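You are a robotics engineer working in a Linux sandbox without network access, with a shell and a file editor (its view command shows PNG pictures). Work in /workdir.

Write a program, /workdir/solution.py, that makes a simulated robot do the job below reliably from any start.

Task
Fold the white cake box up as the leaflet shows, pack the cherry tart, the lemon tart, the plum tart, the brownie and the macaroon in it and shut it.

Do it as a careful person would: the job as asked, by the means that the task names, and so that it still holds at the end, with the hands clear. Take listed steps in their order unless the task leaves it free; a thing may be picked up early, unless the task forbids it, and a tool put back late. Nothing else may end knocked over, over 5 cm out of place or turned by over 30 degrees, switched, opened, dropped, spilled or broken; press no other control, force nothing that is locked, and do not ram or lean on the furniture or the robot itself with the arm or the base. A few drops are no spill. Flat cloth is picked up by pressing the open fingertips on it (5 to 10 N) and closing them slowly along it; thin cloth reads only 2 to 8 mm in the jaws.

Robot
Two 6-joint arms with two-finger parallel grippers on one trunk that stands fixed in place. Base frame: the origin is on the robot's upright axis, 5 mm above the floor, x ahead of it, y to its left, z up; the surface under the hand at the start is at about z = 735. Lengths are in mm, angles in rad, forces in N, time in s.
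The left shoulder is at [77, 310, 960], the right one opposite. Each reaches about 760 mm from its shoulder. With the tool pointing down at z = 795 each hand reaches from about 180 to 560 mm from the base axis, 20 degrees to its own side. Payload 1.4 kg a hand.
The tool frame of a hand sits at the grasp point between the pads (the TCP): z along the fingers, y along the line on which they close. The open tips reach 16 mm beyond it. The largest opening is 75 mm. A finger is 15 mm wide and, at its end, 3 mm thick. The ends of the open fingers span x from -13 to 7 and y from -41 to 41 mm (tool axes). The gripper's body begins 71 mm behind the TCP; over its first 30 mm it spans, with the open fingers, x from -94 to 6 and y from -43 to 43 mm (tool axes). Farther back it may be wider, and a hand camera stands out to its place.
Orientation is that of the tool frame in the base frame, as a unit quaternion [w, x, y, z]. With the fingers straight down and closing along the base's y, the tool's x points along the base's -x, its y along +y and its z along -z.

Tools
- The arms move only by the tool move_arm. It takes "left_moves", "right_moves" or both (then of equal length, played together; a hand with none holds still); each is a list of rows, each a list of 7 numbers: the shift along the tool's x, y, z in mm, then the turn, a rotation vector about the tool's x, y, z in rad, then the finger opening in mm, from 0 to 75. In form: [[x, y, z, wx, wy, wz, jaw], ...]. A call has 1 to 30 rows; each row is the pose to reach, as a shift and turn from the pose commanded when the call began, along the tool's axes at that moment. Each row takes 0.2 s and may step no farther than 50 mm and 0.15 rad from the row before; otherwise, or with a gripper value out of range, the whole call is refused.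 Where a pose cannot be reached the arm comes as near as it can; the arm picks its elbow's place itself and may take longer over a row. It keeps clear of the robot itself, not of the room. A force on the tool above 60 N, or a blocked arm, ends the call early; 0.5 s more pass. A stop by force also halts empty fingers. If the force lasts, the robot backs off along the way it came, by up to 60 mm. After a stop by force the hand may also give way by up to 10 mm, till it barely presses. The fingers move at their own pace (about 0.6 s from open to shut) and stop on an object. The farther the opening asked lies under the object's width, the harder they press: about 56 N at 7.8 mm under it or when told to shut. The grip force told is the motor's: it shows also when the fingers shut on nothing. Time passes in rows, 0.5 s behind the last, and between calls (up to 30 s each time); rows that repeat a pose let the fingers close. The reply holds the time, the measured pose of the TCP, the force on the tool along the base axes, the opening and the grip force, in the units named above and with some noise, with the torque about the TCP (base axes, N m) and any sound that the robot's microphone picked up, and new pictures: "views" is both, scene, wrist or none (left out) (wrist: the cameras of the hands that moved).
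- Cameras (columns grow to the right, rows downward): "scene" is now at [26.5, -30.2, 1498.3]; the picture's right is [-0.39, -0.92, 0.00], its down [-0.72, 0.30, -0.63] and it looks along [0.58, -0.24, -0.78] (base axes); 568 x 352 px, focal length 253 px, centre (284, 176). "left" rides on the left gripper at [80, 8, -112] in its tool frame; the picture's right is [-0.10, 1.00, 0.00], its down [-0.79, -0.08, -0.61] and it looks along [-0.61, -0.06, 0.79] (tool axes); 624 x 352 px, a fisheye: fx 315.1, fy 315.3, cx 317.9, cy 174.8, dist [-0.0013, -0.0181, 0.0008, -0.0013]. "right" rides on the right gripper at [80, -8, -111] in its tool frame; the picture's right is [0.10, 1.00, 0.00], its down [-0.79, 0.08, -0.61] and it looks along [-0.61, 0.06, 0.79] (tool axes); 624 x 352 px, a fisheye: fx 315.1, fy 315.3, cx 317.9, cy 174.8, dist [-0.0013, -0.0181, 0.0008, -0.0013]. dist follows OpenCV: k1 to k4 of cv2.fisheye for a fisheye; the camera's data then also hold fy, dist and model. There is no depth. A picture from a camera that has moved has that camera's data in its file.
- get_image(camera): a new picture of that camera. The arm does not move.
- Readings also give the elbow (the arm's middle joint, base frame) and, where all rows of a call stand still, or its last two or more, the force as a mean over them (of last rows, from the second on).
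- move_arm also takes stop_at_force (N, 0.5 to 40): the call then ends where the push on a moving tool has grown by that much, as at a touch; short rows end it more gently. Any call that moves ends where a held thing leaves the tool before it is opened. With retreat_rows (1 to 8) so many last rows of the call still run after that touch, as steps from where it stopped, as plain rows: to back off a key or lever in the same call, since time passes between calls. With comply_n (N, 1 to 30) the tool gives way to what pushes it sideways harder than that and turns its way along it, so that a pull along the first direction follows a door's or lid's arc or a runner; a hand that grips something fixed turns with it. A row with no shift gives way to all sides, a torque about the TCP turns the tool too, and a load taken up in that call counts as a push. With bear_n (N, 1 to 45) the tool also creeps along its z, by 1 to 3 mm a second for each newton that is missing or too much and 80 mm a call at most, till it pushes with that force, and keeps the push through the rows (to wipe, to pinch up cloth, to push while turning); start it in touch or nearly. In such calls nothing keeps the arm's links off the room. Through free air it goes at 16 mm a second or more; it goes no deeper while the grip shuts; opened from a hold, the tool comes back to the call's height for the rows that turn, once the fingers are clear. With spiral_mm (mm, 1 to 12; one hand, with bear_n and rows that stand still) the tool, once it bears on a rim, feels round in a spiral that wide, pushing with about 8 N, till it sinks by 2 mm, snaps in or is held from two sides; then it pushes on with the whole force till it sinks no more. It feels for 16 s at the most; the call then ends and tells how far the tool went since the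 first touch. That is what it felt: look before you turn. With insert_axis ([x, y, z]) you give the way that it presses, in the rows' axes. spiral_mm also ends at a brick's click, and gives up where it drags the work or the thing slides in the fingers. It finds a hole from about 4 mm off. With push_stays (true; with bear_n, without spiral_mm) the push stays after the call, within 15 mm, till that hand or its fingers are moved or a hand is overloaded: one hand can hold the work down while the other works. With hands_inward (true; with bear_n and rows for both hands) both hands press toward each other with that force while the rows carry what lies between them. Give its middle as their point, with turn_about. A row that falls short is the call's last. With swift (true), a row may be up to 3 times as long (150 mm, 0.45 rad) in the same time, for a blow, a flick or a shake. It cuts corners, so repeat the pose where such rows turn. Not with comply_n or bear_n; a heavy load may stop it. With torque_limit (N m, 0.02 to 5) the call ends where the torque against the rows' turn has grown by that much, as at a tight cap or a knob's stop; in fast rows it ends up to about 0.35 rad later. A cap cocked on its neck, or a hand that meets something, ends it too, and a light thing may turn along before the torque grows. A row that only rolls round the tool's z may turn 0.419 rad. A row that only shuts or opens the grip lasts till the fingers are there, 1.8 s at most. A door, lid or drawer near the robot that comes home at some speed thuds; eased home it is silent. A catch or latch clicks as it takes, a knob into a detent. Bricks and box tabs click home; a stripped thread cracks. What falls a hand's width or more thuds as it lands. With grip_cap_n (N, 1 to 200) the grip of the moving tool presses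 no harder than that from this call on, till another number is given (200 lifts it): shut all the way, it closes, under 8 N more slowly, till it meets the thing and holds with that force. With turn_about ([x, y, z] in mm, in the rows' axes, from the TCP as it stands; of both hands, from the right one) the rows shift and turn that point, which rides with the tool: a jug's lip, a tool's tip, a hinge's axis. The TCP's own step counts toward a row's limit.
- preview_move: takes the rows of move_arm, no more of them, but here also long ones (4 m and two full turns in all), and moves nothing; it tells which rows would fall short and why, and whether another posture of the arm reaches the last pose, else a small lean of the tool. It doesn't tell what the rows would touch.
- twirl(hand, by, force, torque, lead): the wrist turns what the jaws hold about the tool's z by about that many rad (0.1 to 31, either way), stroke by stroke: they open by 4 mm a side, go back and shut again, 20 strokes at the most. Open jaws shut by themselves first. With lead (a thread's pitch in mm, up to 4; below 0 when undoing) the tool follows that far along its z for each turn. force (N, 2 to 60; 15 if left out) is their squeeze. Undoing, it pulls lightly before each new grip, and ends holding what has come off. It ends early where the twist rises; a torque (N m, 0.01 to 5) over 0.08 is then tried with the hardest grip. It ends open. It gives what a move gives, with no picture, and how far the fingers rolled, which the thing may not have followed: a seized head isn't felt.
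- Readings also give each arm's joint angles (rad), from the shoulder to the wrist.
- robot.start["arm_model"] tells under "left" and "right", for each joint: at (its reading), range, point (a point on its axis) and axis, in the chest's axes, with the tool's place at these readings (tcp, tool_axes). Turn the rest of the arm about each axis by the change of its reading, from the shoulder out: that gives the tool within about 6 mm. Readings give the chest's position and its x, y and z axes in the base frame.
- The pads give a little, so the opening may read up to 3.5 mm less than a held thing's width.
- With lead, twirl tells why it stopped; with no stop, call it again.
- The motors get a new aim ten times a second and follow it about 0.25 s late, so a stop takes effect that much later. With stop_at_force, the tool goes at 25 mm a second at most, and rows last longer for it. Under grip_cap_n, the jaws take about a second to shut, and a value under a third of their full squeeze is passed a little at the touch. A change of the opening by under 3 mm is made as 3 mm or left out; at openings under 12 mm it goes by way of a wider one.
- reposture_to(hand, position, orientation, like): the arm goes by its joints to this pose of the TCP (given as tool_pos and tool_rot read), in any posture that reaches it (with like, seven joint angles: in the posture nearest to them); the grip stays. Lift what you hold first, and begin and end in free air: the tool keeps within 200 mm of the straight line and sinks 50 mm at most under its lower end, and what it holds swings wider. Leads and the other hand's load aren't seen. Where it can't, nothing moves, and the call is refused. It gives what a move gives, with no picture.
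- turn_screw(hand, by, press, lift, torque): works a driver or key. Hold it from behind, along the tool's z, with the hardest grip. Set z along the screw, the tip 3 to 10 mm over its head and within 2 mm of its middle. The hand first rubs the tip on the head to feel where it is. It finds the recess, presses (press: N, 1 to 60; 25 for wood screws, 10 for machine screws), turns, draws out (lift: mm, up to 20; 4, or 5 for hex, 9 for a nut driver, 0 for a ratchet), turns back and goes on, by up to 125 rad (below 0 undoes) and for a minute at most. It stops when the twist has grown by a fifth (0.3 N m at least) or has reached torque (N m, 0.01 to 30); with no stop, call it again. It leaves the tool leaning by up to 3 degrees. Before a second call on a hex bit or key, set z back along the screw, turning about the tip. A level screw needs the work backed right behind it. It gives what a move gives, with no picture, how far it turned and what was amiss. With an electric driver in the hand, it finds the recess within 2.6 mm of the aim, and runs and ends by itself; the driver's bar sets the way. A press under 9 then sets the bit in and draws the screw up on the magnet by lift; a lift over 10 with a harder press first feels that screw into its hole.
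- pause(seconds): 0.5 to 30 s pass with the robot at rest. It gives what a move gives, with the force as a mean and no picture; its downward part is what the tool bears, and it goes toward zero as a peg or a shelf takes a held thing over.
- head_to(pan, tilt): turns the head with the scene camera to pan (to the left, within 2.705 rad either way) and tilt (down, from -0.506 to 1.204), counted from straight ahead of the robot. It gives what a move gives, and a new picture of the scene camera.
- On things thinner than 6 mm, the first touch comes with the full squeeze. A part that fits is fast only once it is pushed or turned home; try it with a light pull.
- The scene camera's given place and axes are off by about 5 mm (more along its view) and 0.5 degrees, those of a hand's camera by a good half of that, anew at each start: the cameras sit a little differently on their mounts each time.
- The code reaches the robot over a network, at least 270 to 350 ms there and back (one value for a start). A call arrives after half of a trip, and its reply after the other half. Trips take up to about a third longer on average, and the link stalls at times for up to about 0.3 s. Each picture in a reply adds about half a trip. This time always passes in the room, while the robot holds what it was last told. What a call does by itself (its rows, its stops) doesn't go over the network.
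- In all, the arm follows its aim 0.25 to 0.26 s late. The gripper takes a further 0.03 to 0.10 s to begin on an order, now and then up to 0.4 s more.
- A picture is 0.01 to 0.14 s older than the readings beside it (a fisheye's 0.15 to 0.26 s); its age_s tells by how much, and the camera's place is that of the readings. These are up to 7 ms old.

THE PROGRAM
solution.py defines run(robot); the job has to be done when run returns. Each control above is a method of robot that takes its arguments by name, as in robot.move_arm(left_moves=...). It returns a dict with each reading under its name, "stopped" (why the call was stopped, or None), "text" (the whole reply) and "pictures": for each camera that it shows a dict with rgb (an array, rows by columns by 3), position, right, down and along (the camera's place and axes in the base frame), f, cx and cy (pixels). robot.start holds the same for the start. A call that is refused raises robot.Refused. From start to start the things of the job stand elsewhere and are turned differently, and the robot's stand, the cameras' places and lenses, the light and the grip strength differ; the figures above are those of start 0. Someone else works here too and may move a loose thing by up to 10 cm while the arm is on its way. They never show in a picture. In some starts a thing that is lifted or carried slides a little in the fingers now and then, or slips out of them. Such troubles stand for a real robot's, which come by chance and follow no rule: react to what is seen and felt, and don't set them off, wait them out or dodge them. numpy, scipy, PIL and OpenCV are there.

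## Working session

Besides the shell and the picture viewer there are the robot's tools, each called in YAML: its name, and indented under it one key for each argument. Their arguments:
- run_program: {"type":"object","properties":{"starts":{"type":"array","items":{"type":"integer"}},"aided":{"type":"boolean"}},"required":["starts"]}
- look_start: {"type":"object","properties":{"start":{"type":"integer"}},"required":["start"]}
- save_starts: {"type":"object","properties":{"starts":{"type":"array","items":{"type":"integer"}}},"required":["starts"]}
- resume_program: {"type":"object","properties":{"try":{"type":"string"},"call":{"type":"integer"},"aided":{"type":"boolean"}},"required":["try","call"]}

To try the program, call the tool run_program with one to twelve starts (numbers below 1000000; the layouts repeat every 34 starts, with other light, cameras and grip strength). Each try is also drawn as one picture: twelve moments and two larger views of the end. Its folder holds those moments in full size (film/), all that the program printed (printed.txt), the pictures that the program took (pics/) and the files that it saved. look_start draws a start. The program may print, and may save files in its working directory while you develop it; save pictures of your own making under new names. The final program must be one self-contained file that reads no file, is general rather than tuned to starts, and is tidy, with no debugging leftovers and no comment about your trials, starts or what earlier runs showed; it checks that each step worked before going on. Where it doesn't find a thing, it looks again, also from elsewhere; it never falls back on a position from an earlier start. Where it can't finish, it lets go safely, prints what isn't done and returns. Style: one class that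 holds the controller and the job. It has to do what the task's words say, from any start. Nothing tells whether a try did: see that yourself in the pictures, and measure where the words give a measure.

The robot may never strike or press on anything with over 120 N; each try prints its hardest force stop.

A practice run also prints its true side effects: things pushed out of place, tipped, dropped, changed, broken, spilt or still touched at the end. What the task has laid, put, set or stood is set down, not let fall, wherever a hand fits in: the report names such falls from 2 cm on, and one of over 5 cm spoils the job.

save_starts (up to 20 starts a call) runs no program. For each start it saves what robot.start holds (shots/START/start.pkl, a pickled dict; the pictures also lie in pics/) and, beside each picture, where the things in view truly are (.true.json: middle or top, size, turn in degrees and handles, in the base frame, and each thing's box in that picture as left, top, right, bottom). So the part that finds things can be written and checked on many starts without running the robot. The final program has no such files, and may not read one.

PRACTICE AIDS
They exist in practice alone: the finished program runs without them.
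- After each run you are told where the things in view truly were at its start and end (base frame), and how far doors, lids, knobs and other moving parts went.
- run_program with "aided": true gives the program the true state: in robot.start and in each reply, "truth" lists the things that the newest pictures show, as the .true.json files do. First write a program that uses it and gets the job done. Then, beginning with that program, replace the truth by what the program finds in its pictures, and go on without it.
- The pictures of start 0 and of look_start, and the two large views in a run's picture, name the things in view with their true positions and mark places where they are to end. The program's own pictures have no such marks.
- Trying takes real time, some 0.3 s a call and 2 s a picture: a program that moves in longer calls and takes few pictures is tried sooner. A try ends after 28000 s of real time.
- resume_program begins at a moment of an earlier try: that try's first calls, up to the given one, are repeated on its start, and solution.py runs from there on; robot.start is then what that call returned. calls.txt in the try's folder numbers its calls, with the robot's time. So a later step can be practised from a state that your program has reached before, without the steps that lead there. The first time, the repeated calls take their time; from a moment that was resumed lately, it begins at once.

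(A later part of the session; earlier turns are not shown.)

```bash
cd /workdir; dev/nt.sh 075_27
```

```text
 19 --- 24 19 0
 20 [[-26, -3], [50, -6]] -3 F [0. -3. 27.] w 74.0 g 0.1 [0] [492.0, 5.0, 751.0] 0
 21 [[-21, -3], [47, -6]] -3 F [-1. -2. 27.] w 65.9 g 14.6 [0] [496.0, 8.0, 751.0] 0
 22 [[-24, -3], [43, -3]] 0 F [0. 0. 25.] w 65.0 g 15.0 [4] [496.0, 8.0, 751.0] 0
 23 [[-25, -3], [42, -1]] 2 F [-1. 1. 26.] w 64.6 g 15.4 [7] [496.0, 8.0, 751.0] 0
 24 [[-25, -3], [42, 1]] 3 F [2. 2. 25.] w 64.3 g 15.3 [9] [496.0, 8.0, 751.0] 0
 25 [[-25, -3], [41, 3]] 5 F [0. 2. 26.] w 64.1 g 14.6 [12] [496.0, 8.0, 751.0] 0
 26 see 0.82 sideL=0 
 26 --- 24 19 6
 27 [[-27, -4], [50, -7]] -3 F [-1. -4. 26.] w 74.2 g 0.1 [0] [492.0, 7.0, 751.0] 0
 28 [[-27, -6], [39, -10]] -4 F [-2. 2. 26.] w 63.4 g 14.2 [0] [495.0, 9.0, 751.0] 0
 29 [[-41, -4], [19, -7]] -3 F [2. 5. 26.] w 57.8 g 16.0 [0] [477.0, 1.0, 751.0] 0
 30 [[-42, -4], [18, -7]] -3 F [4. 6. 25.] w 57.4 g 14.8 [1] [476.0, 1.0, 751.0] 0
 31 [[-48, -6], [10, -8]] -2 F [-1. 3. 26.] w 55.4 g 4.9 [0] [468.0, -3.0, 751.0] 0
 32 [[-53, -4], [5, -6]] -2 F [4. 6. 27.] w 55.6 g 3.6 [1] [464.0, -5.0, 751.0] 0
 33 see 0.89 sideL=2 moved [-33.5 -14.4 0.9] 
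 33 --- 34 28 8
 34 [[-28, -11], [49, -14]] -3 F [2. -4. 36.] w 74.0 g 0.0 [1] [458.0, -8.0, 751.0] 0
 35 [[-28, -10], [36, -14]] -4 F [7. 9. 36.] w 61.6 g 24.3 [1] [461.0, -6.0, 751.0] 0
 36 [[-41, -10], [17, -13]] -4 F [4. 9. 37.] w 56.0 g 5.8 [0] [443.0, -13.0, 751.0] 0
 37 [[-45, -10], [13, -13]] -4 F [5. 7. 36.] w 55.6 g 3.6 [0] [439.0, -15.0, 751.0] 0
 38 [[-61, -10], [-2, -13]] -4 F [3. 4. 36.] w 56.5 g 6.6 [0] [422.0, -20.0, 751.0] 0
 39 [[-62, -10], [-4, -13]] -4 F [6. 7. 36.] w 55.6 g 1.0 [0] [421.0, -20.0, 751.0] 0
 40 see 0.90 sideL=1 moved [-50. -22.4 1.4] 
 40 END t 124 cpu 3
```

```bash
cd /workdir; cat > dev/e_x.py <<'E'
def exp(s):
    st=Stance('left',1,-25,22); h='left'; name='sideL'
    for press,grip,tilts in ((24,19,(8,12,16)),(24,19,(0,3,6,8,10,12,16)),(24,26,(8,12,16)),(33,28,(8,12,16))):
        fr=s.crease(name); push=0
        def at(tilt,jaw,height=0,press=0,push=0): return s.fingertip(fr,st,(-29.5,CARD+height),tilt,jaw,(-push,-press),-jaw/2-2.5)
        s.say('---',press,grip,push); tilt=-5
        s.move(left=[at(0,75,58),at(tilt,75,5),at(tilt,75,-1)._replace(speed=30),at(tilt,75,0,press)],speed=100,hold=1)
        s.move(left=[at(tilt,75,0,press,push)._replace(jaw=53.)]*4,hold=1,grip=grip); rep(s,h,name,name)
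        for tilt in tilts:
            s.move(left=[at(tilt,66,0,press,push)._replace(jaw=53.-4*(tilt>11))],speed=45); rep(s,h,name,name)
        s.see(s.move(left=[at(0,75,press=8),at(0,75,3),at(0,75,58)],grip=200,hold=2,views='both'),name)
E
dev/mk.sh dev/e_x.py runs/068_start27 19
```

```text
(no output)
```

resume_program:
  try: "068_start27"
  call: 19
  aided: true

```text
start 27: the program ran to its end; ended at 138 s after 28 calls; force stops 0; side effects: none; picture: runs/076_start27/film.png
truly, at the start (base frame, mm): white cake box middle [490.0, 3.0, 751.0], turned -142.0 degrees; cherry tart middle [563.0, 430.0, 773.0], turned 101.0 degrees; white cake box inside top [491.0, 2.0, 753.0], turned -142.0 degrees; lemon tart middle [577.0, 351.0, 773.0], turned 138.0 degrees; plum tart middle [591.0, 273.0, 773.0], turned 175.0 degrees; brownie middle [496.0, 381.0, 774.0], turned 109.0 degrees; macaroon middle [512.0, 293.0, 774.0], turned 101.0 degrees; white cake box right front ear middle [331.0, 16.0, 751.0], turned to -0.0 degrees (shut 90.0, open 0.0); white cake box right side middle [398.0, -69.0, 751.0], turned to -0.0 degrees (shut 90.0, open 0.0); white cake box wall top middle [409.0, 106.0, 751.0], turned to 0.0 degrees (shut 90.0, open 0.0); white cake box inner wall middle [395.0, 125.0, 751.0], turned to 0.0 degrees (shut 90.0, open 0.0); white cake box front wall middle [424.0, 87.0, 751.0], turned to -0.1 degrees (shut 90.0, open 0.0); white cake box right back ear middle [464.0, -153.0, 751.0], turned to 0.0 degrees (shut 90.0, open 0.0); cooling board middle [541.0, 344.0, 756.0], turned -169.0 degrees; white cake box left front ear middle [515.0, 161.0, 751.0], turned to -0.0 degrees (shut 90.0, open 0.0); white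 cake box back wall middle [556.0, -81.0, 751.0], turned to -0.0 degrees (shut 90.0, open 0.0)
truly, at the end (base frame, mm): white cake box middle [486.0, 9.0, 751.0], turned -140.0 degrees; cherry tart middle [563.0, 430.0, 773.0], turned 101.0 degrees; white cake box inside top [487.0, 7.0, 753.0], turned -140.0 degrees; lemon tart middle [577.0, 351.0, 773.0], turned 138.0 degrees; plum tart middle [591.0, 273.0, 773.0], turned 175.0 degrees; brownie middle [496.0, 381.0, 774.0], turned 109.0 degrees; macaroon middle [512.0, 293.0, 774.0], turned 101.0 degrees; white cake box left side middle [576.0, 84.0, 753.0], turned to 3.2 degrees (shut 90.0, open 0.0); white cake box left front ear middle [506.0, 167.0, 753.0], turned to 0.1 degrees (shut 90.0, open 0.0); white cake box left back ear middle [644.0, 2.0, 753.0], turned to 0.1 degrees (shut 90.0, open 0.0); white cake box front wall middle [417.0, 91.0, 751.0], turned to 0.1 degrees (shut 90.0, open 0.0); white cake box wall top middle [402.0, 109.0, 751.0], turned to -0.0 degrees (shut 90.0, open 0.0); white cake box inner wall middle [387.0, 127.0, 752.0], turned to -0.0 degrees (shut 90.0, open 0.0); white cake box back wall middle [555.0, -74.0, 751.0], turned to 0.0 degrees (shut 90.0, open 0.0); white cake box right side middle [408.0, -57.0, 772.0], turned to 76.6 degrees (shut 90.0, open 0.0); white cake box right front ear middle [338.0, 27.0, 771.0], turned to -0.3 degrees (shut 90.0, open 0.0)
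truly, parts that move: white cake box right front ear turns from 90 (shut) to 0 (open) degrees: -0 at the start, -0.3 to -0 on the way, -0.3 at the end; white cake box right side turns from 90 (shut) to 0 (open) degrees: -0 at the start, -0 to 76.9 on the way, 76.6 at the end; white cake box wall top turns from 90 (shut) to 0 (open) degrees: 0 at the start, 0 to 0 on the way, -0 at the end; white cake box inner wall turns from 90 (shut) to 0 (open) degrees: 0 at the start, 0 to 0 on the way, -0 at the end; white cake box front wall turns from 90 (shut) to 0 (open) degrees: -0.1 at the start, -0.1 to 0.1 on the way, 0.1 at the end; white cake box right back ear turns from 90 (shut) to 0 (open) degrees: 0 at the start, 0 to 0 on the way, 0 at the end; white cake box left front ear turns from 90 (shut) to 0 (open) degrees: -0 at the start, -0 to 0.1 on the way, 0.1 at the end; white cake box back wall turns from 90 (shut) to 0 (open) degrees: -0 at the start, -0 to 0.1 on the way, 0 at the end
```

```bash
cd /workdir; dev/nt.sh 076_27
```

```text
 19 --- 24 19 0
 21 [[-20, -3], [47, -6]] -2 F [-2. -3. 26.] w 64.6 g 15.1 [0] [496.0, 9.0, 751.0] 0
 22 [[-22, -3], [32, 5]] 9 F [-1. -2. 23.] w 52.7 g 0.0 [0] [497.0, 10.0, 751.0] 0
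 23 [[-22, -3], [27, 8]] 12 F [3. 1. 25.] w 48.2 g 0.1 [0] [497.0, 10.0, 751.0] 0
 24 [[-23, -3], [26, 10]] 15 F [3. 1. 24.] w 48.1 g 0.0 [0] [497.0, 10.0, 751.0] 0
 25 see 0.80 sideL=0 
 25 --- 24 19 0
 27 [[-23, -4], [45, -7]] -3 F [-3. -2. 27.] w 65.3 g 13.7 [0] [496.0, 10.0, 751.0] 0
 28 [[-25, -4], [40, -3]] 1 F [-2. 1. 26.] w 63.4 g 14.8 [6] [496.0, 10.0, 751.0] 0
 29 [[-25, -4], [40, 0]] 4 F [4. 3. 25.] w 62.8 g 15.1 [10] [496.0, 10.0, 751.0] 0
 30 [[-26, -4], [39, 3]] 6 F [3. 4. 25.] w 62.3 g 14.1 [13] [496.0, 10.0, 751.0] 0
 31 [[-23, -4], [33, 5]] 9 F [3. 1. 25.] w 54.5 g 0.1 [0] [497.0, 11.0, 751.0] 0
 32 [[-24, -4], [32, 6]] 10 F [3. 2. 25.] w 54.5 g 0.0 [0] [497.0, 11.0, 751.0] 0
 33 [[-23, -4], [29, 7]] 12 F [4. 2. 24.] w 51.1 g 0.0 [0] [497.0, 12.0, 751.0] 0
 34 [[-23, -4], [25, 10]] 16 F [4. 2. 23.] w 47.3 g 0.0 [0] [498.0, 12.0, 751.0] 0
 35 see 0.81 sideL=0 
 35 --- 24 26 0
 37 [[-14, -4], [44, -6]] -3 F [-2. -3. 25.] w 56.0 g 14.7 [0] [496.0, 12.0, 751.0] 0
 38 [[-19, -4], [35, 5]] 9 F [3. 3. 25.] w 52.6 g 0.0 [0] [496.0, 12.0, 751.0] 0
 39 [[-19, -4], [30, 8]] 13 F [5. 2. 24.] w 48.1 g 0.0 [0] [496.0, 13.0, 751.0] 0
 40 [[-20, -4], [28, 11]] 17 F [4. 3. 23.] w 47.9 g 0.0 [0] [496.0, 13.0, 751.0] 0
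 41 see 0.82 sideL=0 moved [-3.1 0.4 0.9] 
 41 --- 33 28 0
 43 [[-23, -11], [43, -14]] -3 F [4. 2. 36.] w 63.7 g 20.3 [0] [492.0, 12.0, 751.0] 0
 44 [[-23, -11], [35, -2]] 8 F [6. 4. 34.] w 57.1 g 14.5 [16] [492.0, 12.0, 751.0] 0
 45 [[-18, -11], [31, 1]] 13 F [6. 2. 30.] w 48.1 g 0.0 [3] [491.0, 11.0, 751.0] 0
 46 [[-20, -11], [28, 4]] 17 F [3. 2. 29.] w 47.9 g 0.0 [3] [491.0, 11.0, 751.0] 0
 47 see 0.84 sideL=3 moved [-5. -2.4 0.9] 
 47 END t 137 cpu 3
```

```bash
cd /workdir; cat > dev/e_x.py <<'E'
def exp(s):
    st=Stance('left',1,-25,22); h='left'; name='sideL'
    for press,grip,tilts in ((24,30,(4,8,12,18,26,32)),(32,36,(4,8,12,18,26,32))):
        fr=s.crease(name); push=0
        def at(tilt,jaw,height=0,press=0,push=0): return s.fingertip(fr,st,(-29.5,CARD+height),tilt,jaw,(-push,-press),-jaw/2-2.5)
        s.say('---',press,grip,push); tilt=-4
        s.move(left=[at(0,75,58),at(tilt,75,5),at(tilt,75,-1)._replace(speed=30),at(tilt,75,0,press)],speed=100,hold=1)
        s.move(left=[at(tilt,75,0,press,push)._replace(jaw=53.)]*5+[at(0,66,0,press,push)._replace(jaw=53.)],grip=15); rep(s,h,name,name)
        w=s.reading['left_gripper_width']
        for tilt in tilts:
            s.move(left=[at(tilt,66,0,press,push)._replace(jaw=w-12-tilt/3)],speed=45,grip=grip); rep(s,h,name,name)
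        s.see(s.move(left=[at(16,75,press=8),at(0,75,press=8),at(0,75,3),at(0,75,58)],grip=200,hold=2,views='both'),name)
        if s.angle(name)>8: break
E
dev/mk.sh dev/e_x.py runs/068_start27 19
```

```text
(no output)
```

resume_program:
  try: "068_start27"
  call: 19
  aided: true

```text
start 27: the program ran to its end; ended at 117 s after 18 calls; force stops 0; side effects: none; picture: runs/077_start27/film.png
truly, at the start (base frame, mm): white cake box middle [490.0, 3.0, 751.0], turned -142.0 degrees; cherry tart middle [563.0, 430.0, 773.0], turned 101.0 degrees; white cake box inside top [491.0, 2.0, 753.0], turned -142.0 degrees; lemon tart middle [577.0, 351.0, 773.0], turned 138.0 degrees; plum tart middle [591.0, 273.0, 773.0], turned 175.0 degrees; brownie middle [496.0, 381.0, 774.0], turned 109.0 degrees; macaroon middle [512.0, 293.0, 774.0], turned 101.0 degrees; white cake box right front ear middle [331.0, 16.0, 751.0], turned to -0.0 degrees (shut 90.0, open 0.0); white cake box right side middle [398.0, -69.0, 751.0], turned to -0.0 degrees (shut 90.0, open 0.0); white cake box wall top middle [409.0, 106.0, 751.0], turned to 0.0 degrees (shut 90.0, open 0.0); white cake box inner wall middle [395.0, 125.0, 751.0], turned to 0.0 degrees (shut 90.0, open 0.0); white cake box front wall middle [424.0, 87.0, 751.0], turned to -0.1 degrees (shut 90.0, open 0.0); white cake box right back ear middle [464.0, -153.0, 751.0], turned to 0.0 degrees (shut 90.0, open 0.0); cooling board middle [541.0, 344.0, 756.0], turned -169.0 degrees; white cake box left front ear middle [515.0, 161.0, 751.0], turned to -0.0 degrees (shut 90.0, open 0.0); white cake box back wall middle [556.0, -81.0, 751.0], turned to -0.0 degrees (shut 90.0,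 open 0.0)
truly, at the end (base frame, mm): white cake box middle [493.0, 9.0, 751.0], turned -142.0 degrees; cherry tart middle [563.0, 430.0, 773.0], turned 101.0 degrees; white cake box inside top [494.0, 8.0, 753.0], turned -142.0 degrees; lemon tart middle [577.0, 351.0, 773.0], turned 138.0 degrees; plum tart middle [591.0, 273.0, 773.0], turned 175.0 degrees; brownie middle [496.0, 381.0, 774.0], turned 109.0 degrees; macaroon middle [512.0, 293.0, 774.0], turned 101.0 degrees; white cake box left side middle [585.0, 82.0, 751.0], turned to 0.0 degrees (shut 90.0, open 0.0); white cake box left front ear middle [518.0, 167.0, 751.0], turned to 0.1 degrees (shut 90.0, open 0.0); white cake box front wall middle [427.0, 94.0, 751.0], turned to 0.1 degrees (shut 90.0, open 0.0); white cake box left back ear middle [651.0, -2.0, 751.0], turned to 0.1 degrees (shut 90.0, open 0.0); white cake box wall top middle [412.0, 112.0, 751.0], turned to -0.0 degrees (shut 90.0, open 0.0); white cake box inner wall middle [397.0, 131.0, 752.0], turned to -0.0 degrees (shut 90.0, open 0.0); white cake box back wall middle [559.0, -75.0, 751.0], turned to 0.0 degrees (shut 90.0, open 0.0); white cake box right side middle [413.0, -53.0, 772.0], turned to 76.7 degrees (shut 90.0, open 0.0); white cake box right front ear middle [346.0, 32.0, 771.0], turned to -0.3 degrees (shut 90.0, open 0.0)
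truly, parts that move: white cake box right front ear turns from 90 (shut) to 0 (open) degrees: -0 at the start, -0.3 to -0 on the way, -0.3 at the end; white cake box right side turns from 90 (shut) to 0 (open) degrees: -0 at the start, -0 to 76.9 on the way, 76.7 at the end; white cake box wall top turns from 90 (shut) to 0 (open) degrees: 0 at the start, 0 to 0 on the way, -0 at the end; white cake box inner wall turns from 90 (shut) to 0 (open) degrees: 0 at the start, 0 to 0 on the way, -0 at the end; white cake box front wall turns from 90 (shut) to 0 (open) degrees: -0.1 at the start, -0.1 to 0.2 on the way, 0.1 at the end; white cake box right back ear turns from 90 (shut) to 0 (open) degrees: 0 at the start, 0 to 0 on the way, 0 at the end; white cake box left front ear turns from 90 (shut) to 0 (open) degrees: -0 at the start, -0 to 0.1 on the way, 0.1 at the end; white cake box back wall turns from 90 (shut) to 0 (open) degrees: -0 at the start, -0 to -0 on the way, 0 at the end
```

```bash
cd /workdir; dev/nt.sh 077_27
```

```text
 19 --- 24 30 0
 21 [[-31, -3], [40, -3]] 0 F [2. 3. 26.] w 68.6 g 8.6 [4] [494.0, 6.0, 751.0] 0
 22 [[-26, -3], [33, 1]] 4 F [2. 1. 24.] w 56.2 g 0.0 [0] [493.0, 6.0, 751.0] 0
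 23 [[-25, -3], [29, 4]] 8 F [4. 2. 26.] w 52.7 g 0.1 [0] [494.0, 7.0, 751.0] 0
 24 [[-26, -3], [27, 8]] 12 F [4. 2. 25.] w 52.6 g 0.0 [0] [494.0, 7.0, 751.0] 0
 25 [[-26, -4], [23, 12]] 17 F [2. 1. 24.] w 49.0 g 0.1 [0] [494.0, 7.0, 751.0] 0
 26 [[-28, -4], [18, 18]] 24 F [5. 3. 24.] w 48.6 g 0.0 [0] [494.0, 7.0, 751.0] 0
 27 [[-28, -4], [12, 20]] 30 F [4. 2. 22.] w 44.3 g 0.1 [0] [494.0, 8.0, 751.0] 0
 28 see 0.81 sideL=0 
 28 --- 32 36 0
 30 [[-33, -11], [38, -11]] -1 F [4. 4. 33.] w 69.5 g 9.6 [4] [493.0, 9.0, 751.0] 0
 31 [[-28, -11], [30, -6]] 4 F [5. 1. 34.] w 55.8 g 0.1 [0] [493.0, 9.0, 751.0] 0
 32 [[-29, -11], [29, -3]] 7 F [6. 4. 33.] w 55.6 g 0.0 [0] [493.0, 9.0, 751.0] 0
 33 [[-28, -11], [25, -1]] 11 F [5. 3. 32.] w 51.8 g 0.0 [0] [493.0, 9.0, 751.0] 0
 34 [[-30, -11], [22, 5]] 17 F [8. 3. 31.] w 51.7 g 0.0 [0] [493.0, 9.0, 751.0] 0
 35 [[-30, -11], [15, 9]] 23 F [8. 3. 29.] w 47.3 g 0.1 [0] [494.0, 10.0, 751.0] 0
 36 [[-32, -12], [11, 13]] 28 F [5. 3. 30.] w 47.0 g 0.1 [0] [494.0, 10.0, 751.0] 0
 37 see 0.80 sideL=0 
 37 END t 116 cpu 2
```

```bash
cd /workdir; cat > dev/e_x.py <<'E'
def exp(s):
    st=Stance('left',1,-25,22); h='left'; name='sideL'
    for press,grip,tilts in ((24,32,(1,4,7,10,14,20,26,32)),(32,36,(1,4,7,10,14,20,26,32))):
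        fr=s.crease(name); push=0
        def at(tilt,jaw,height=0,press=0,push=0): return s.fingertip(fr,st,(-29.5,CARD+height),tilt,jaw,(-push,-press),-jaw/2-2.5)
        s.say('---',press,grip,push); tilt=-4
        s.move(left=[at(0,75,58),at(tilt,75,5),at(tilt,75,-1)._replace(speed=30),at(tilt,75,0,press)],speed=100,hold=1)
        s.move(left=[at(tilt,75,0,press,push)._replace(jaw=59.)]*5,grip=grip); rep(s,h,name,name)
        for tilt in tilts:
            s.move(left=[at(tilt,68,0,press,push)._replace(jaw=59-min(tilt+2,12)*1.01-max(0,tilt-10)/3)],speed=45,grip=grip); rep(s,h,name,name)
        s.see(s.move(left=[at(16,75,press=8),at(0,75,press=8),at(0,75,3),at(0,75,58)],grip=200,hold=2,views='both'),name)
        if s.angle(name)>8: break
E
dev/mk.sh dev/e_x.py runs/068_start27 19
```

```text
(no output)
```

resume_program:
  try: "068_start27"
  call: 19
  aided: true

```text
start 27: the program ran to its end; ended at 118 s after 21 calls; force stops 0; side effects: cake box is still touched; picture: runs/078_start27/film.png
truly, at the start (base frame, mm): white cake box middle [490.0, 3.0, 751.0], turned -142.0 degrees; cherry tart middle [563.0, 430.0, 773.0], turned 101.0 degrees; white cake box inside top [491.0, 2.0, 753.0], turned -142.0 degrees; lemon tart middle [577.0, 351.0, 773.0], turned 138.0 degrees; plum tart middle [591.0, 273.0, 773.0], turned 175.0 degrees; brownie middle [496.0, 381.0, 774.0], turned 109.0 degrees; macaroon middle [512.0, 293.0, 774.0], turned 101.0 degrees; white cake box right front ear middle [331.0, 16.0, 751.0], turned to -0.0 degrees (shut 90.0, open 0.0); white cake box right side middle [398.0, -69.0, 751.0], turned to -0.0 degrees (shut 90.0, open 0.0); white cake box wall top middle [409.0, 106.0, 751.0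], turned to 0.0 degrees (shut 90.0, open 0.0); white cake box inner wall middle [395.0, 125.0, 751.0], turned to 0.0 degrees (shut 90.0, open 0.0); white cake box front wall middle [424.0, 87.0, 751.0], turned to -0.1 degrees (shut 90.0, open 0.0); white cake box right back ear middle [464.0, -153.0, 751.0], turned to 0.0 degrees (shut 90.0, open 0.0); cooling board middle [541.0, 344.0, 756.0], turned -169.0 degrees; white cake box left front ear middle [515.0, 161.0, 751.0], turned to -0.0 degrees (shut 90.0, open 0.0); white cake box back wall middle [556.0, -81.0, 751.0], turned to -0.0 degrees (shut 90.0, open 0.0)
truly, at the end (base frame, mm): white cake box middle [487.0, 8.0, 751.0], turned -141.0 degrees; cherry tart middle [563.0, 430.0, 773.0], turned 101.0 degrees; white cake box inside top [488.0, 6.0, 753.0], turned -141.0 degrees; lemon tart middle [577.0, 351.0, 773.0], turned 138.0 degrees; plum tart middle [591.0, 273.0, 773.0], turned 175.0 degrees; brownie middle [496.0, 381.0, 774.0], turned 109.0 degrees; macaroon middle [512.0, 293.0, 774.0], turned 101.0 degrees; white cake box left side middle [578.0, 82.0, 751.0], turned to 0.1 degrees (shut 90.0, open 0.0); white cake box left front ear middle [509.0, 166.0, 751.0], turned to 0.1 degrees (shut 90.0, open 0.0); white cake box front wall middle [419.0, 91.0, 752.0], turned to 0.3 degrees (shut 90.0, open 0.0); white cake box left back ear middle [645.0, -1.0, 751.0], turned to 0.1 degrees (shut 90.0, open 0.0); white cake box wall top middle [404.0, 109.0, 752.0], turned to -0.0 degrees (shut 90.0, open 0.0); white cake box inner wall middle [389.0, 127.0, 752.0], turned to -0.0 degrees (shut 90.0, open 0.0); white cake box back wall middle [554.0, -76.0, 751.0], turned to -0.0 degrees (shut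 90.0, open 0.0); white cake box right side middle [408.0, -56.0, 772.0], turned to 76.6 degrees (shut 90.0, open 0.0); white cake box right front ear middle [339.0, 28.0, 771.0], turned to -0.3 degrees (shut 90.0, open 0.0)
truly, parts that move: white cake box right front ear turns from 90 (shut) to 0 (open) degrees: -0 at the start, -0.3 to -0 on the way, -0.3 at the end; white cake box right side turns from 90 (shut) to 0 (open) degrees: -0 at the start, -0 to 76.9 on the way, 76.6 at the end; white cake box wall top turns from 90 (shut) to 0 (open) degrees: 0 at the start, 0 to 0 on the way, -0 at the end; white cake box inner wall turns from 90 (shut) to 0 (open) degrees: 0 at the start, 0 to 0 on the way, -0 at the end; white cake box front wall turns from 90 (shut) to 0 (open) degrees: -0.1 at the start, -0.1 to 0.3 on the way, 0.3 at the end; white cake box right back ear turns from 90 (shut) to 0 (open) degrees: 0 at the start, 0 to 0 on the way, 0 at the end; white cake box left front ear turns from 90 (shut) to 0 (open) degrees: -0 at the start, -0 to 0.1 on the way, 0.1 at the end; white cake box back wall turns from 90 (shut) to 0 (open) degrees: -0 at the start, -0 to -0 on the way, -0 at the end
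```

```bash
cd /workdir; dev/nt.sh 078_27
```

```text
 19 --- 24 32 0
 21 [[-20, -3], [43, -6]] -3 F [-1. -3. 27.] w 61.0 g 9.0 [0] [493.0, 6.0, 751.0] 0
 22 [[-22, -3], [39, -1]] 2 F [2. 2. 25.] w 58.1 g 11.2 [7] [493.0, 6.0, 751.0] 0
 23 [[-19, -3], [36, 2]] 5 F [4. 2. 26.] w 52.9 g 0.1 [0] [493.0, 6.0, 751.0] 0
 24 [[-18, -3], [33, 4]] 8 F [3. 1. 25.] w 49.7 g 0.0 [0] [493.0, 6.0, 751.0] 0
 25 [[-18, -3], [30, 6]] 11 F [2. 1. 24.] w 46.3 g 0.1 [0] [493.0, 7.0, 751.0] 0
 26 [[-19, -3], [28, 9]] 14 F [4. 3. 24.] w 46.1 g 0.0 [0] [493.0, 7.0, 751.0] 0
 27 [[-20, -3], [22, 12]] 20 F [4. 1. 23.] w 42.1 g 0.1 [0] [494.0, 7.0, 751.0] 0
 28 [[-21, -4], [19, 16]] 25 F [1. 2. 22.] w 41.9 g 0.1 [0] [494.0, 7.0, 751.0] 0
 29 [[-21, -4], [14, 17]] 30 F [4. 3. 20.] w 37.6 g 0.1 [0] [494.0, 8.0, 751.0] 0
 30 see 0.82 sideL=1 
 30 --- 32 36 0
 32 [[-23, -12], [42, -15]] -2 F [1. -1. 34.] w 61.9 g 15.3 [0] [491.0, 5.0, 751.0] 0
 33 [[-24, -12], [37, -10]] 2 F [-0. 1. 33.] w 58.9 g 14.7 [8] [491.0, 4.0, 751.0] 0
 34 [[-21, -12], [36, -7]] 5 F [5. 3. 31.] w 54.9 g 10.8 [11] [490.0, 4.0, 751.0] 0
 35 [[-20, -12], [35, -4]] 8 F [3. 2. 31.] w 52.7 g 14.0 [15] [490.0, 4.0, 751.0] 0
 36 [[-15, -12], [32, -2]] 11 F [3. 2. 30.] w 46.1 g 0.1 [0] [489.0, 4.0, 751.0] 0
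 37 [[-16, -12], [30, 1]] 15 F [5. 3. 29.] w 45.9 g 0.0 [0] [489.0, 4.0, 751.0] 0
 38 [[-18, -12], [23, 4]] 21 F [6. 2. 28.] w 41.8 g 0.0 [0] [489.0, 4.0, 751.0] 0
 39 [[-19, -12], [20, 7]] 25 F [4. 3. 27.] w 41.6 g 0.1 [0] [489.0, 4.0, 751.0] 0
 40 !! stopped in row 2 (left hand): the arm was blocked (hand on something outsid exp
 40 EXC Trouble('a move ended early (stopped in row 2 (left hand): the arm was blocked (hand on something outside); the commanded pose is now the measured one)') ['move:4
 40 END t 118 cpu 1
```

```bash
cd /workdir; for r in 051_12 051_14 051_15 051_5 052_21 055_16 055_18 055_24 068_25 068_26 068_27 068_28; do echo -n "$r: "; dev/nt.sh $r | grep -E "bend (side|wing|flap|front).* plan [3-7][0-9] " | awk '{printf "%s/%s:%s-%s g%s | ", substr($3,1,5),$5,$9,$7,$11}'; echo; done
```

```text
051_12: sideR/58:57-50 g12.4 | sideL/58:58-50 g9.6 | 
051_14: sideR/58:56-50 g7.8 | sideL/58:57-50 g7.9 | 
051_15: sideR/58:48-50 g0.2 | sideR/64:50-49 g6.6 | sideL/58:49-50 g0.0 | sideL/57:50-50 g0.2 | sideL/60:52-50 g7.7 | 
051_5: sideR/58:57-50 g9.6 | sideL/58:52-50 g0.2 | sideL/58:49-50 g0.0 | sideL/65:55-48 g10.7 | 
052_21: sideR/58:56-50 g9.7 | sideL/58:49-50 g0.1 | sideL/60:57-50 g10.2 | 
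055_16: sideR/58:51-42 g12.2 | sideL/58:56-42 g9.7 | front/47:49-37 g11.5 | front/79:53-44 g8.5 | 
055_18: sideL/58:44-42 g0.1 | sideR/58:55-42 g9.1 | 
055_24: sideR/58:55-42 g12.3 | sideL/58:56-42 g7.9 | front/47:49-37 g12.9 | front/76:54-45 g9.5 | wingR/75:41-37 g10.3 | wingL/75:36-37 g0.1 | wingL/74:37-37 g0.0 | wingL/78:47-36 g8.9 | flap/74:52-37 g9.0 | 
068_25: sideR/58:55-42 g10.1 | sideL/58:53-42 g8.3 | front/43:46-35 g7.3 | front/73:53-46 g8.7 | wingR/75:49-37 g4.7 | wingL/75:41-37 g0.3 | flap/74:37-37 g0.1 | 
068_26: sideR/58:43-42 g0.0 | sideR/59:52-42 g10.8 | sideL/58:52-42 g5.2 | front/40:44-33 g6.5 | front/59:50-43 g10.0 | front/74:50-43 g9.0 | wingR/75:37-37 g0.2 | wingL/75:39-37 g0.0 | flap/74:38-37 g0.1 | 
068_27: sideR/58:41-42 g0.1 | sideR/64:51-49 g6.7 | sideL/58:45-42 g0.0 | sideL/58:43-42 g0.2 | sideL/60:42-42 g0.1 | sideL/58:44-42 g0.1 | sideL/58:44-42 g0.1 | sideL/58:41-42 g0.1 | sideL/58:43-42 g0.0 | sideL/58:40-42 g0.1 | sideL/58:44-42 g0.0 | sideL/59:43-42 g0.1 | sideL/58:41-42 g0.1 | sideL/58:43-42 g0.0 | sideL/58:44-42 g0.0 | sideL/58:41-42 g0.1 | sideL/59:44-42 g0.0 | sideL/59:43-42 g0.2 | sideL/59:42-42 g0.0 | sideL/59:43-42 g0.1 | sideL/59:44-42 g0.0 | sideL/60:40-42 g0.1 | sideL/61:42-41 g0.1 | sideL/61:41-41 g0.0 | sideL/62:42-41 g0.1 | sideL/61:40-41 g0.0 | 
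068_28: sideR/58:41-42 g0.0 | sideR/58:43-42 g0.1 | sideR/58:41-42 g0.2 | sideR/59:41-42 g0.1 | sideR/58:43-42 g0.0 | sideR/58:44-42 g0.0 | sideL/58:50-42 g6.7 | sideR/58:55-42 g10.5 | front/41:48-33 g14.1 | front/65:54-44 g11.0 | 
```

```bash
cd /workdir; cat > /tmp/t3.py <<'E'
import sys; sys.path.insert(0,'/workdir/dev')
from ov import *
np.set_printoptions(precision=2)
run,h,a,b=sys.argv[1:5]; L=load(runs(run.replace('_','_start'))[0])
for n in range(int(a),int(b)+1):
    s,r,e=at(L,n); q=s.joints(h)
    print(n,q,'aim-q',s.aim[h]-q,'gap',np.linalg.norm(S.gap(s.forward(h,q)[0],s.forward(h,s.aim[h])[0]).reshape(2,3),axis=1),r[h+'_ft_force'])
E
python3 /tmp/t3.py 078_27 left 31 40; grep -h "blocked" runs/*/notes.txt | cut -c1-130; python3 /tmp/t3.py 068_25 left 91 93;  python3 dev/tips.py 068_25 left front 90 93 front top inner;  python3 dev/tips.py 068_25 right front 89 93 front top inner; dev/nt.sh 068_25 86 100
```

```text
31 [ 0.37  1.13  0.99  0.76  1.35 -0.51] aim-q [-0.02  0.21  0.11  0.07  0.17 -0.05] gap [162.96   0.42] [-1.2, -4.2, 32.1]
32 [ 0.36  1.13  0.99  0.75  1.35 -0.51] aim-q [-0.01  0.22  0.1   0.08  0.17 -0.05] gap [166.36   0.43] [0.0, -1.1, 34.3]
33 [ 0.39  1.05  1.13  0.63  1.42 -0.51] aim-q [-0.    0.21  0.11  0.14  0.13 -0.02] gap [172.4    0.48] [0.4, 0.7, 33.0]
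34 [ 0.4   1.02  1.19  0.57  1.46 -0.51] aim-q [ 0.    0.2   0.11  0.17  0.1  -0.01] gap [176.04   0.5 ] [5.0, -1.8, 31.2]
35 [ 0.42  1.    1.24  0.52  1.51 -0.51] aim-q [ 0.    0.2   0.12  0.2   0.07 -0.  ] gap [180.97   0.52] [3.2, -1.4, 30.9]
36 [ 0.44  0.98  1.29  0.47  1.57 -0.51] aim-q [0.   0.2  0.12 0.22 0.03 0.  ] gap [185.96   0.54] [3.8, -1.4, 30.0]
37 [ 0.46  0.95  1.35  0.41  1.64 -0.5 ] aim-q [ 0.    0.2   0.12  0.26 -0.01  0.01] gap [193.1    0.58] [5.4, -2.6, 29.1]
38 [ 0.5   0.92  1.43  0.32  1.73 -0.52] aim-q [-0.    0.19  0.13  0.3  -0.07  0.02] gap [200.09   0.61] [5.3, -3.9, 28.2]
39 [ 0.54  0.9   1.49  0.24  1.81 -0.53] aim-q [ 0.    0.18  0.14  0.32 -0.11  0.03] gap [209.1    0.65] [4.5, -0.9, 26.6]
40 [ 0.56  0.87  1.57  0.09  1.92 -0.56] aim-q [0. 0. 0. 0. 0. 0.] gap [0. 0.] [-4.8, 3.5, 5.0]
 10 !! stopped stopped in row 30 (right hand): the arm was blocked (hand on something outside); the commanded pose is now the meas
 10 EXC Trouble('a move ended early (stopped in row 30 (right hand): the arm was blocked (hand on something outside); the commande
 14 !! stopped stopped in row 30 (right hand): the arm was blocked (hand on something outside); the commanded pose is now the meas
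 14 EXC Trouble('a move ended early (stopped in row 30 (right hand): the arm was blocked (hand on something outside); the commande
 40 !! stopped in row 2 (left hand): the arm was blocked (hand on something outsid exp
 40 EXC Trouble('a move ended early (stopped in row 2 (left hand): the arm was blocked (hand on something outside); the commanded 
91 [0.44 1.06 1.28 0.36 0.9  0.66] aim-q [ 0.04  0.11  0.06  0.03  0.18 -0.03] gap [101.19   0.26] [-0.9, 8.5, 19.4]
92 [0.52 1.23 0.81 0.9  1.2  0.65] aim-q [ 0.04  0.2   0.09 -0.04  0.26 -0.01] gap [152.63   0.36] [-1.6, 9.7, 33.3]
93 [0.53 1.23 0.8  0.92 1.25 0.66] aim-q [0. 0. 0. 0. 0. 0.] gap [0. 0.] [-4.2, 2.1, 0.6]
90 roll_down [[-49, 42], [-5, -3]] -45 goal [[-43, 43], [3, 1]] -42 F [ 1.  9. 17.] w 60.2 g 3.7 {'front': 93, 'top': 70, 'inner': 14}
91 roll_down [[-49, 39], [-5, -4]] -45 goal [[-43, 43], [3, 1]] -42 F [-0.  9. 19.] w 59.5 g 0.1 {'front': 91, 'top': 80, 'inner': 10}
92 roll_down [[-39, 15], [-4, 0]] -23 goal [[-22, 8], [3, 0]] -17 F [-1. 10. 33.] w 35.7 g 31.5 {'front': 91, 'top': 50, 'inner': 73}
93 roll_down [[-29, 10], [-5, 1]] -21 goal [[-29, 10], [-5, 1]] -21 F [-4.  2.  1.] w 22.8 g 1.2 {'front': 88, 'top': 77, 'inner': 84}
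89 roll_down [[-39, -4], [9, 24]] 30 goal [[-34, 4], [14, 35]] 32 F [-0.  1. 25.] w 53.6 g 0.1 {'front': 84, 'top': 62, 'inner': 4}
90 roll_down [[-42, -4], [6, 24]] 29 goal [[-34, 4], [14, 35]] 32 F [ 1.  1. 27.] w 53.4 g 0.0 {'front': 93, 'top': 70, 'inner': 14}
91 roll_down [[-51, -3], [4, 29]] 31 goal [[-50, 5], [3, 38]] 32 F [ 1.  3. 25.] w 61.0 g 0.1 {'front': 91, 'top': 80, 'inner': 10}
92 roll_down [[-51, -3], [4, 29]] 31 goal [[-50, 5], [3, 38]] 32 F [ 1.  2. 26.] w 61.0 g 0.1 {'front': 91, 'top': 50, 'inner': 73}
93 roll_down [[-45, 11], [19, 53]] 33 goal [[-45, 11], [19, 53]] 33 F [-0. -0.  2.] w 74.9 g 0.1 {'front': 88, 'top': 77, 'inner': 84}
 86 see 0.76 front=35 
 86 ROLL THE INNER WALL OVER AND LOCK ITS TABS (r+1/-50/12 l+1/45/0) room 11 cpu 1
 88 bend front plan 84 jaw 54 w 54 g 0.0
 89 see 0.81 front=83 top=67 ERR fearL 93/100
 89 [[28, 93], [63, 42]] -56 F [-2. 0. 1.] w 59.7 g 0.1 [84, 62, 4, 98, 100, 76, 74] [438.0, -105.0, 745.0] 0
 90 [[-49, 42], [-5, -3]] -45 F [1. 9. 17.] w 60.2 g 3.7 [93, 70, 14, 116, 118, 84, 84] [436.0, -110.0, 745.0] 0
 91 [[-49, 39], [-5, -4]] -45 F [-0. 9. 19.] w 59.5 g 0.1 [91, 80, 10, 117, 119, 87, 87] [436.0, -110.0, 745.0] 0
 92 [[-39, 15], [-4, 0]] -23 F [-1. 10. 33.] w 35.7 g 31.5 [91, 50, 73, 102, 108, 89, 92] [436.0, -110.0, 745.0] 0
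 93 !! stopped in row 7 (left hand): the force on the tool passed its limit at 94 roll_down
 93 FAIL a move ended early (stopped in row 7 (left hand): the force on the tool passed its limit at 94 N (the readings ['double_wall:1333', 'roll_down:1290', 'move:465']
 99 see 0.72 front=53 inner=51 moved [-8.2 19.6 6.9] ERR fearR 91/84 ERR sideL 76/85
 99 ROLL THE INNER WALL OVER AND LOCK ITS TABS (r+1/-50/12 l+1/45/0) room 10 cpu 1
100 see 0.77 ERR fearR 91/84 ERR sideL 77/85
```

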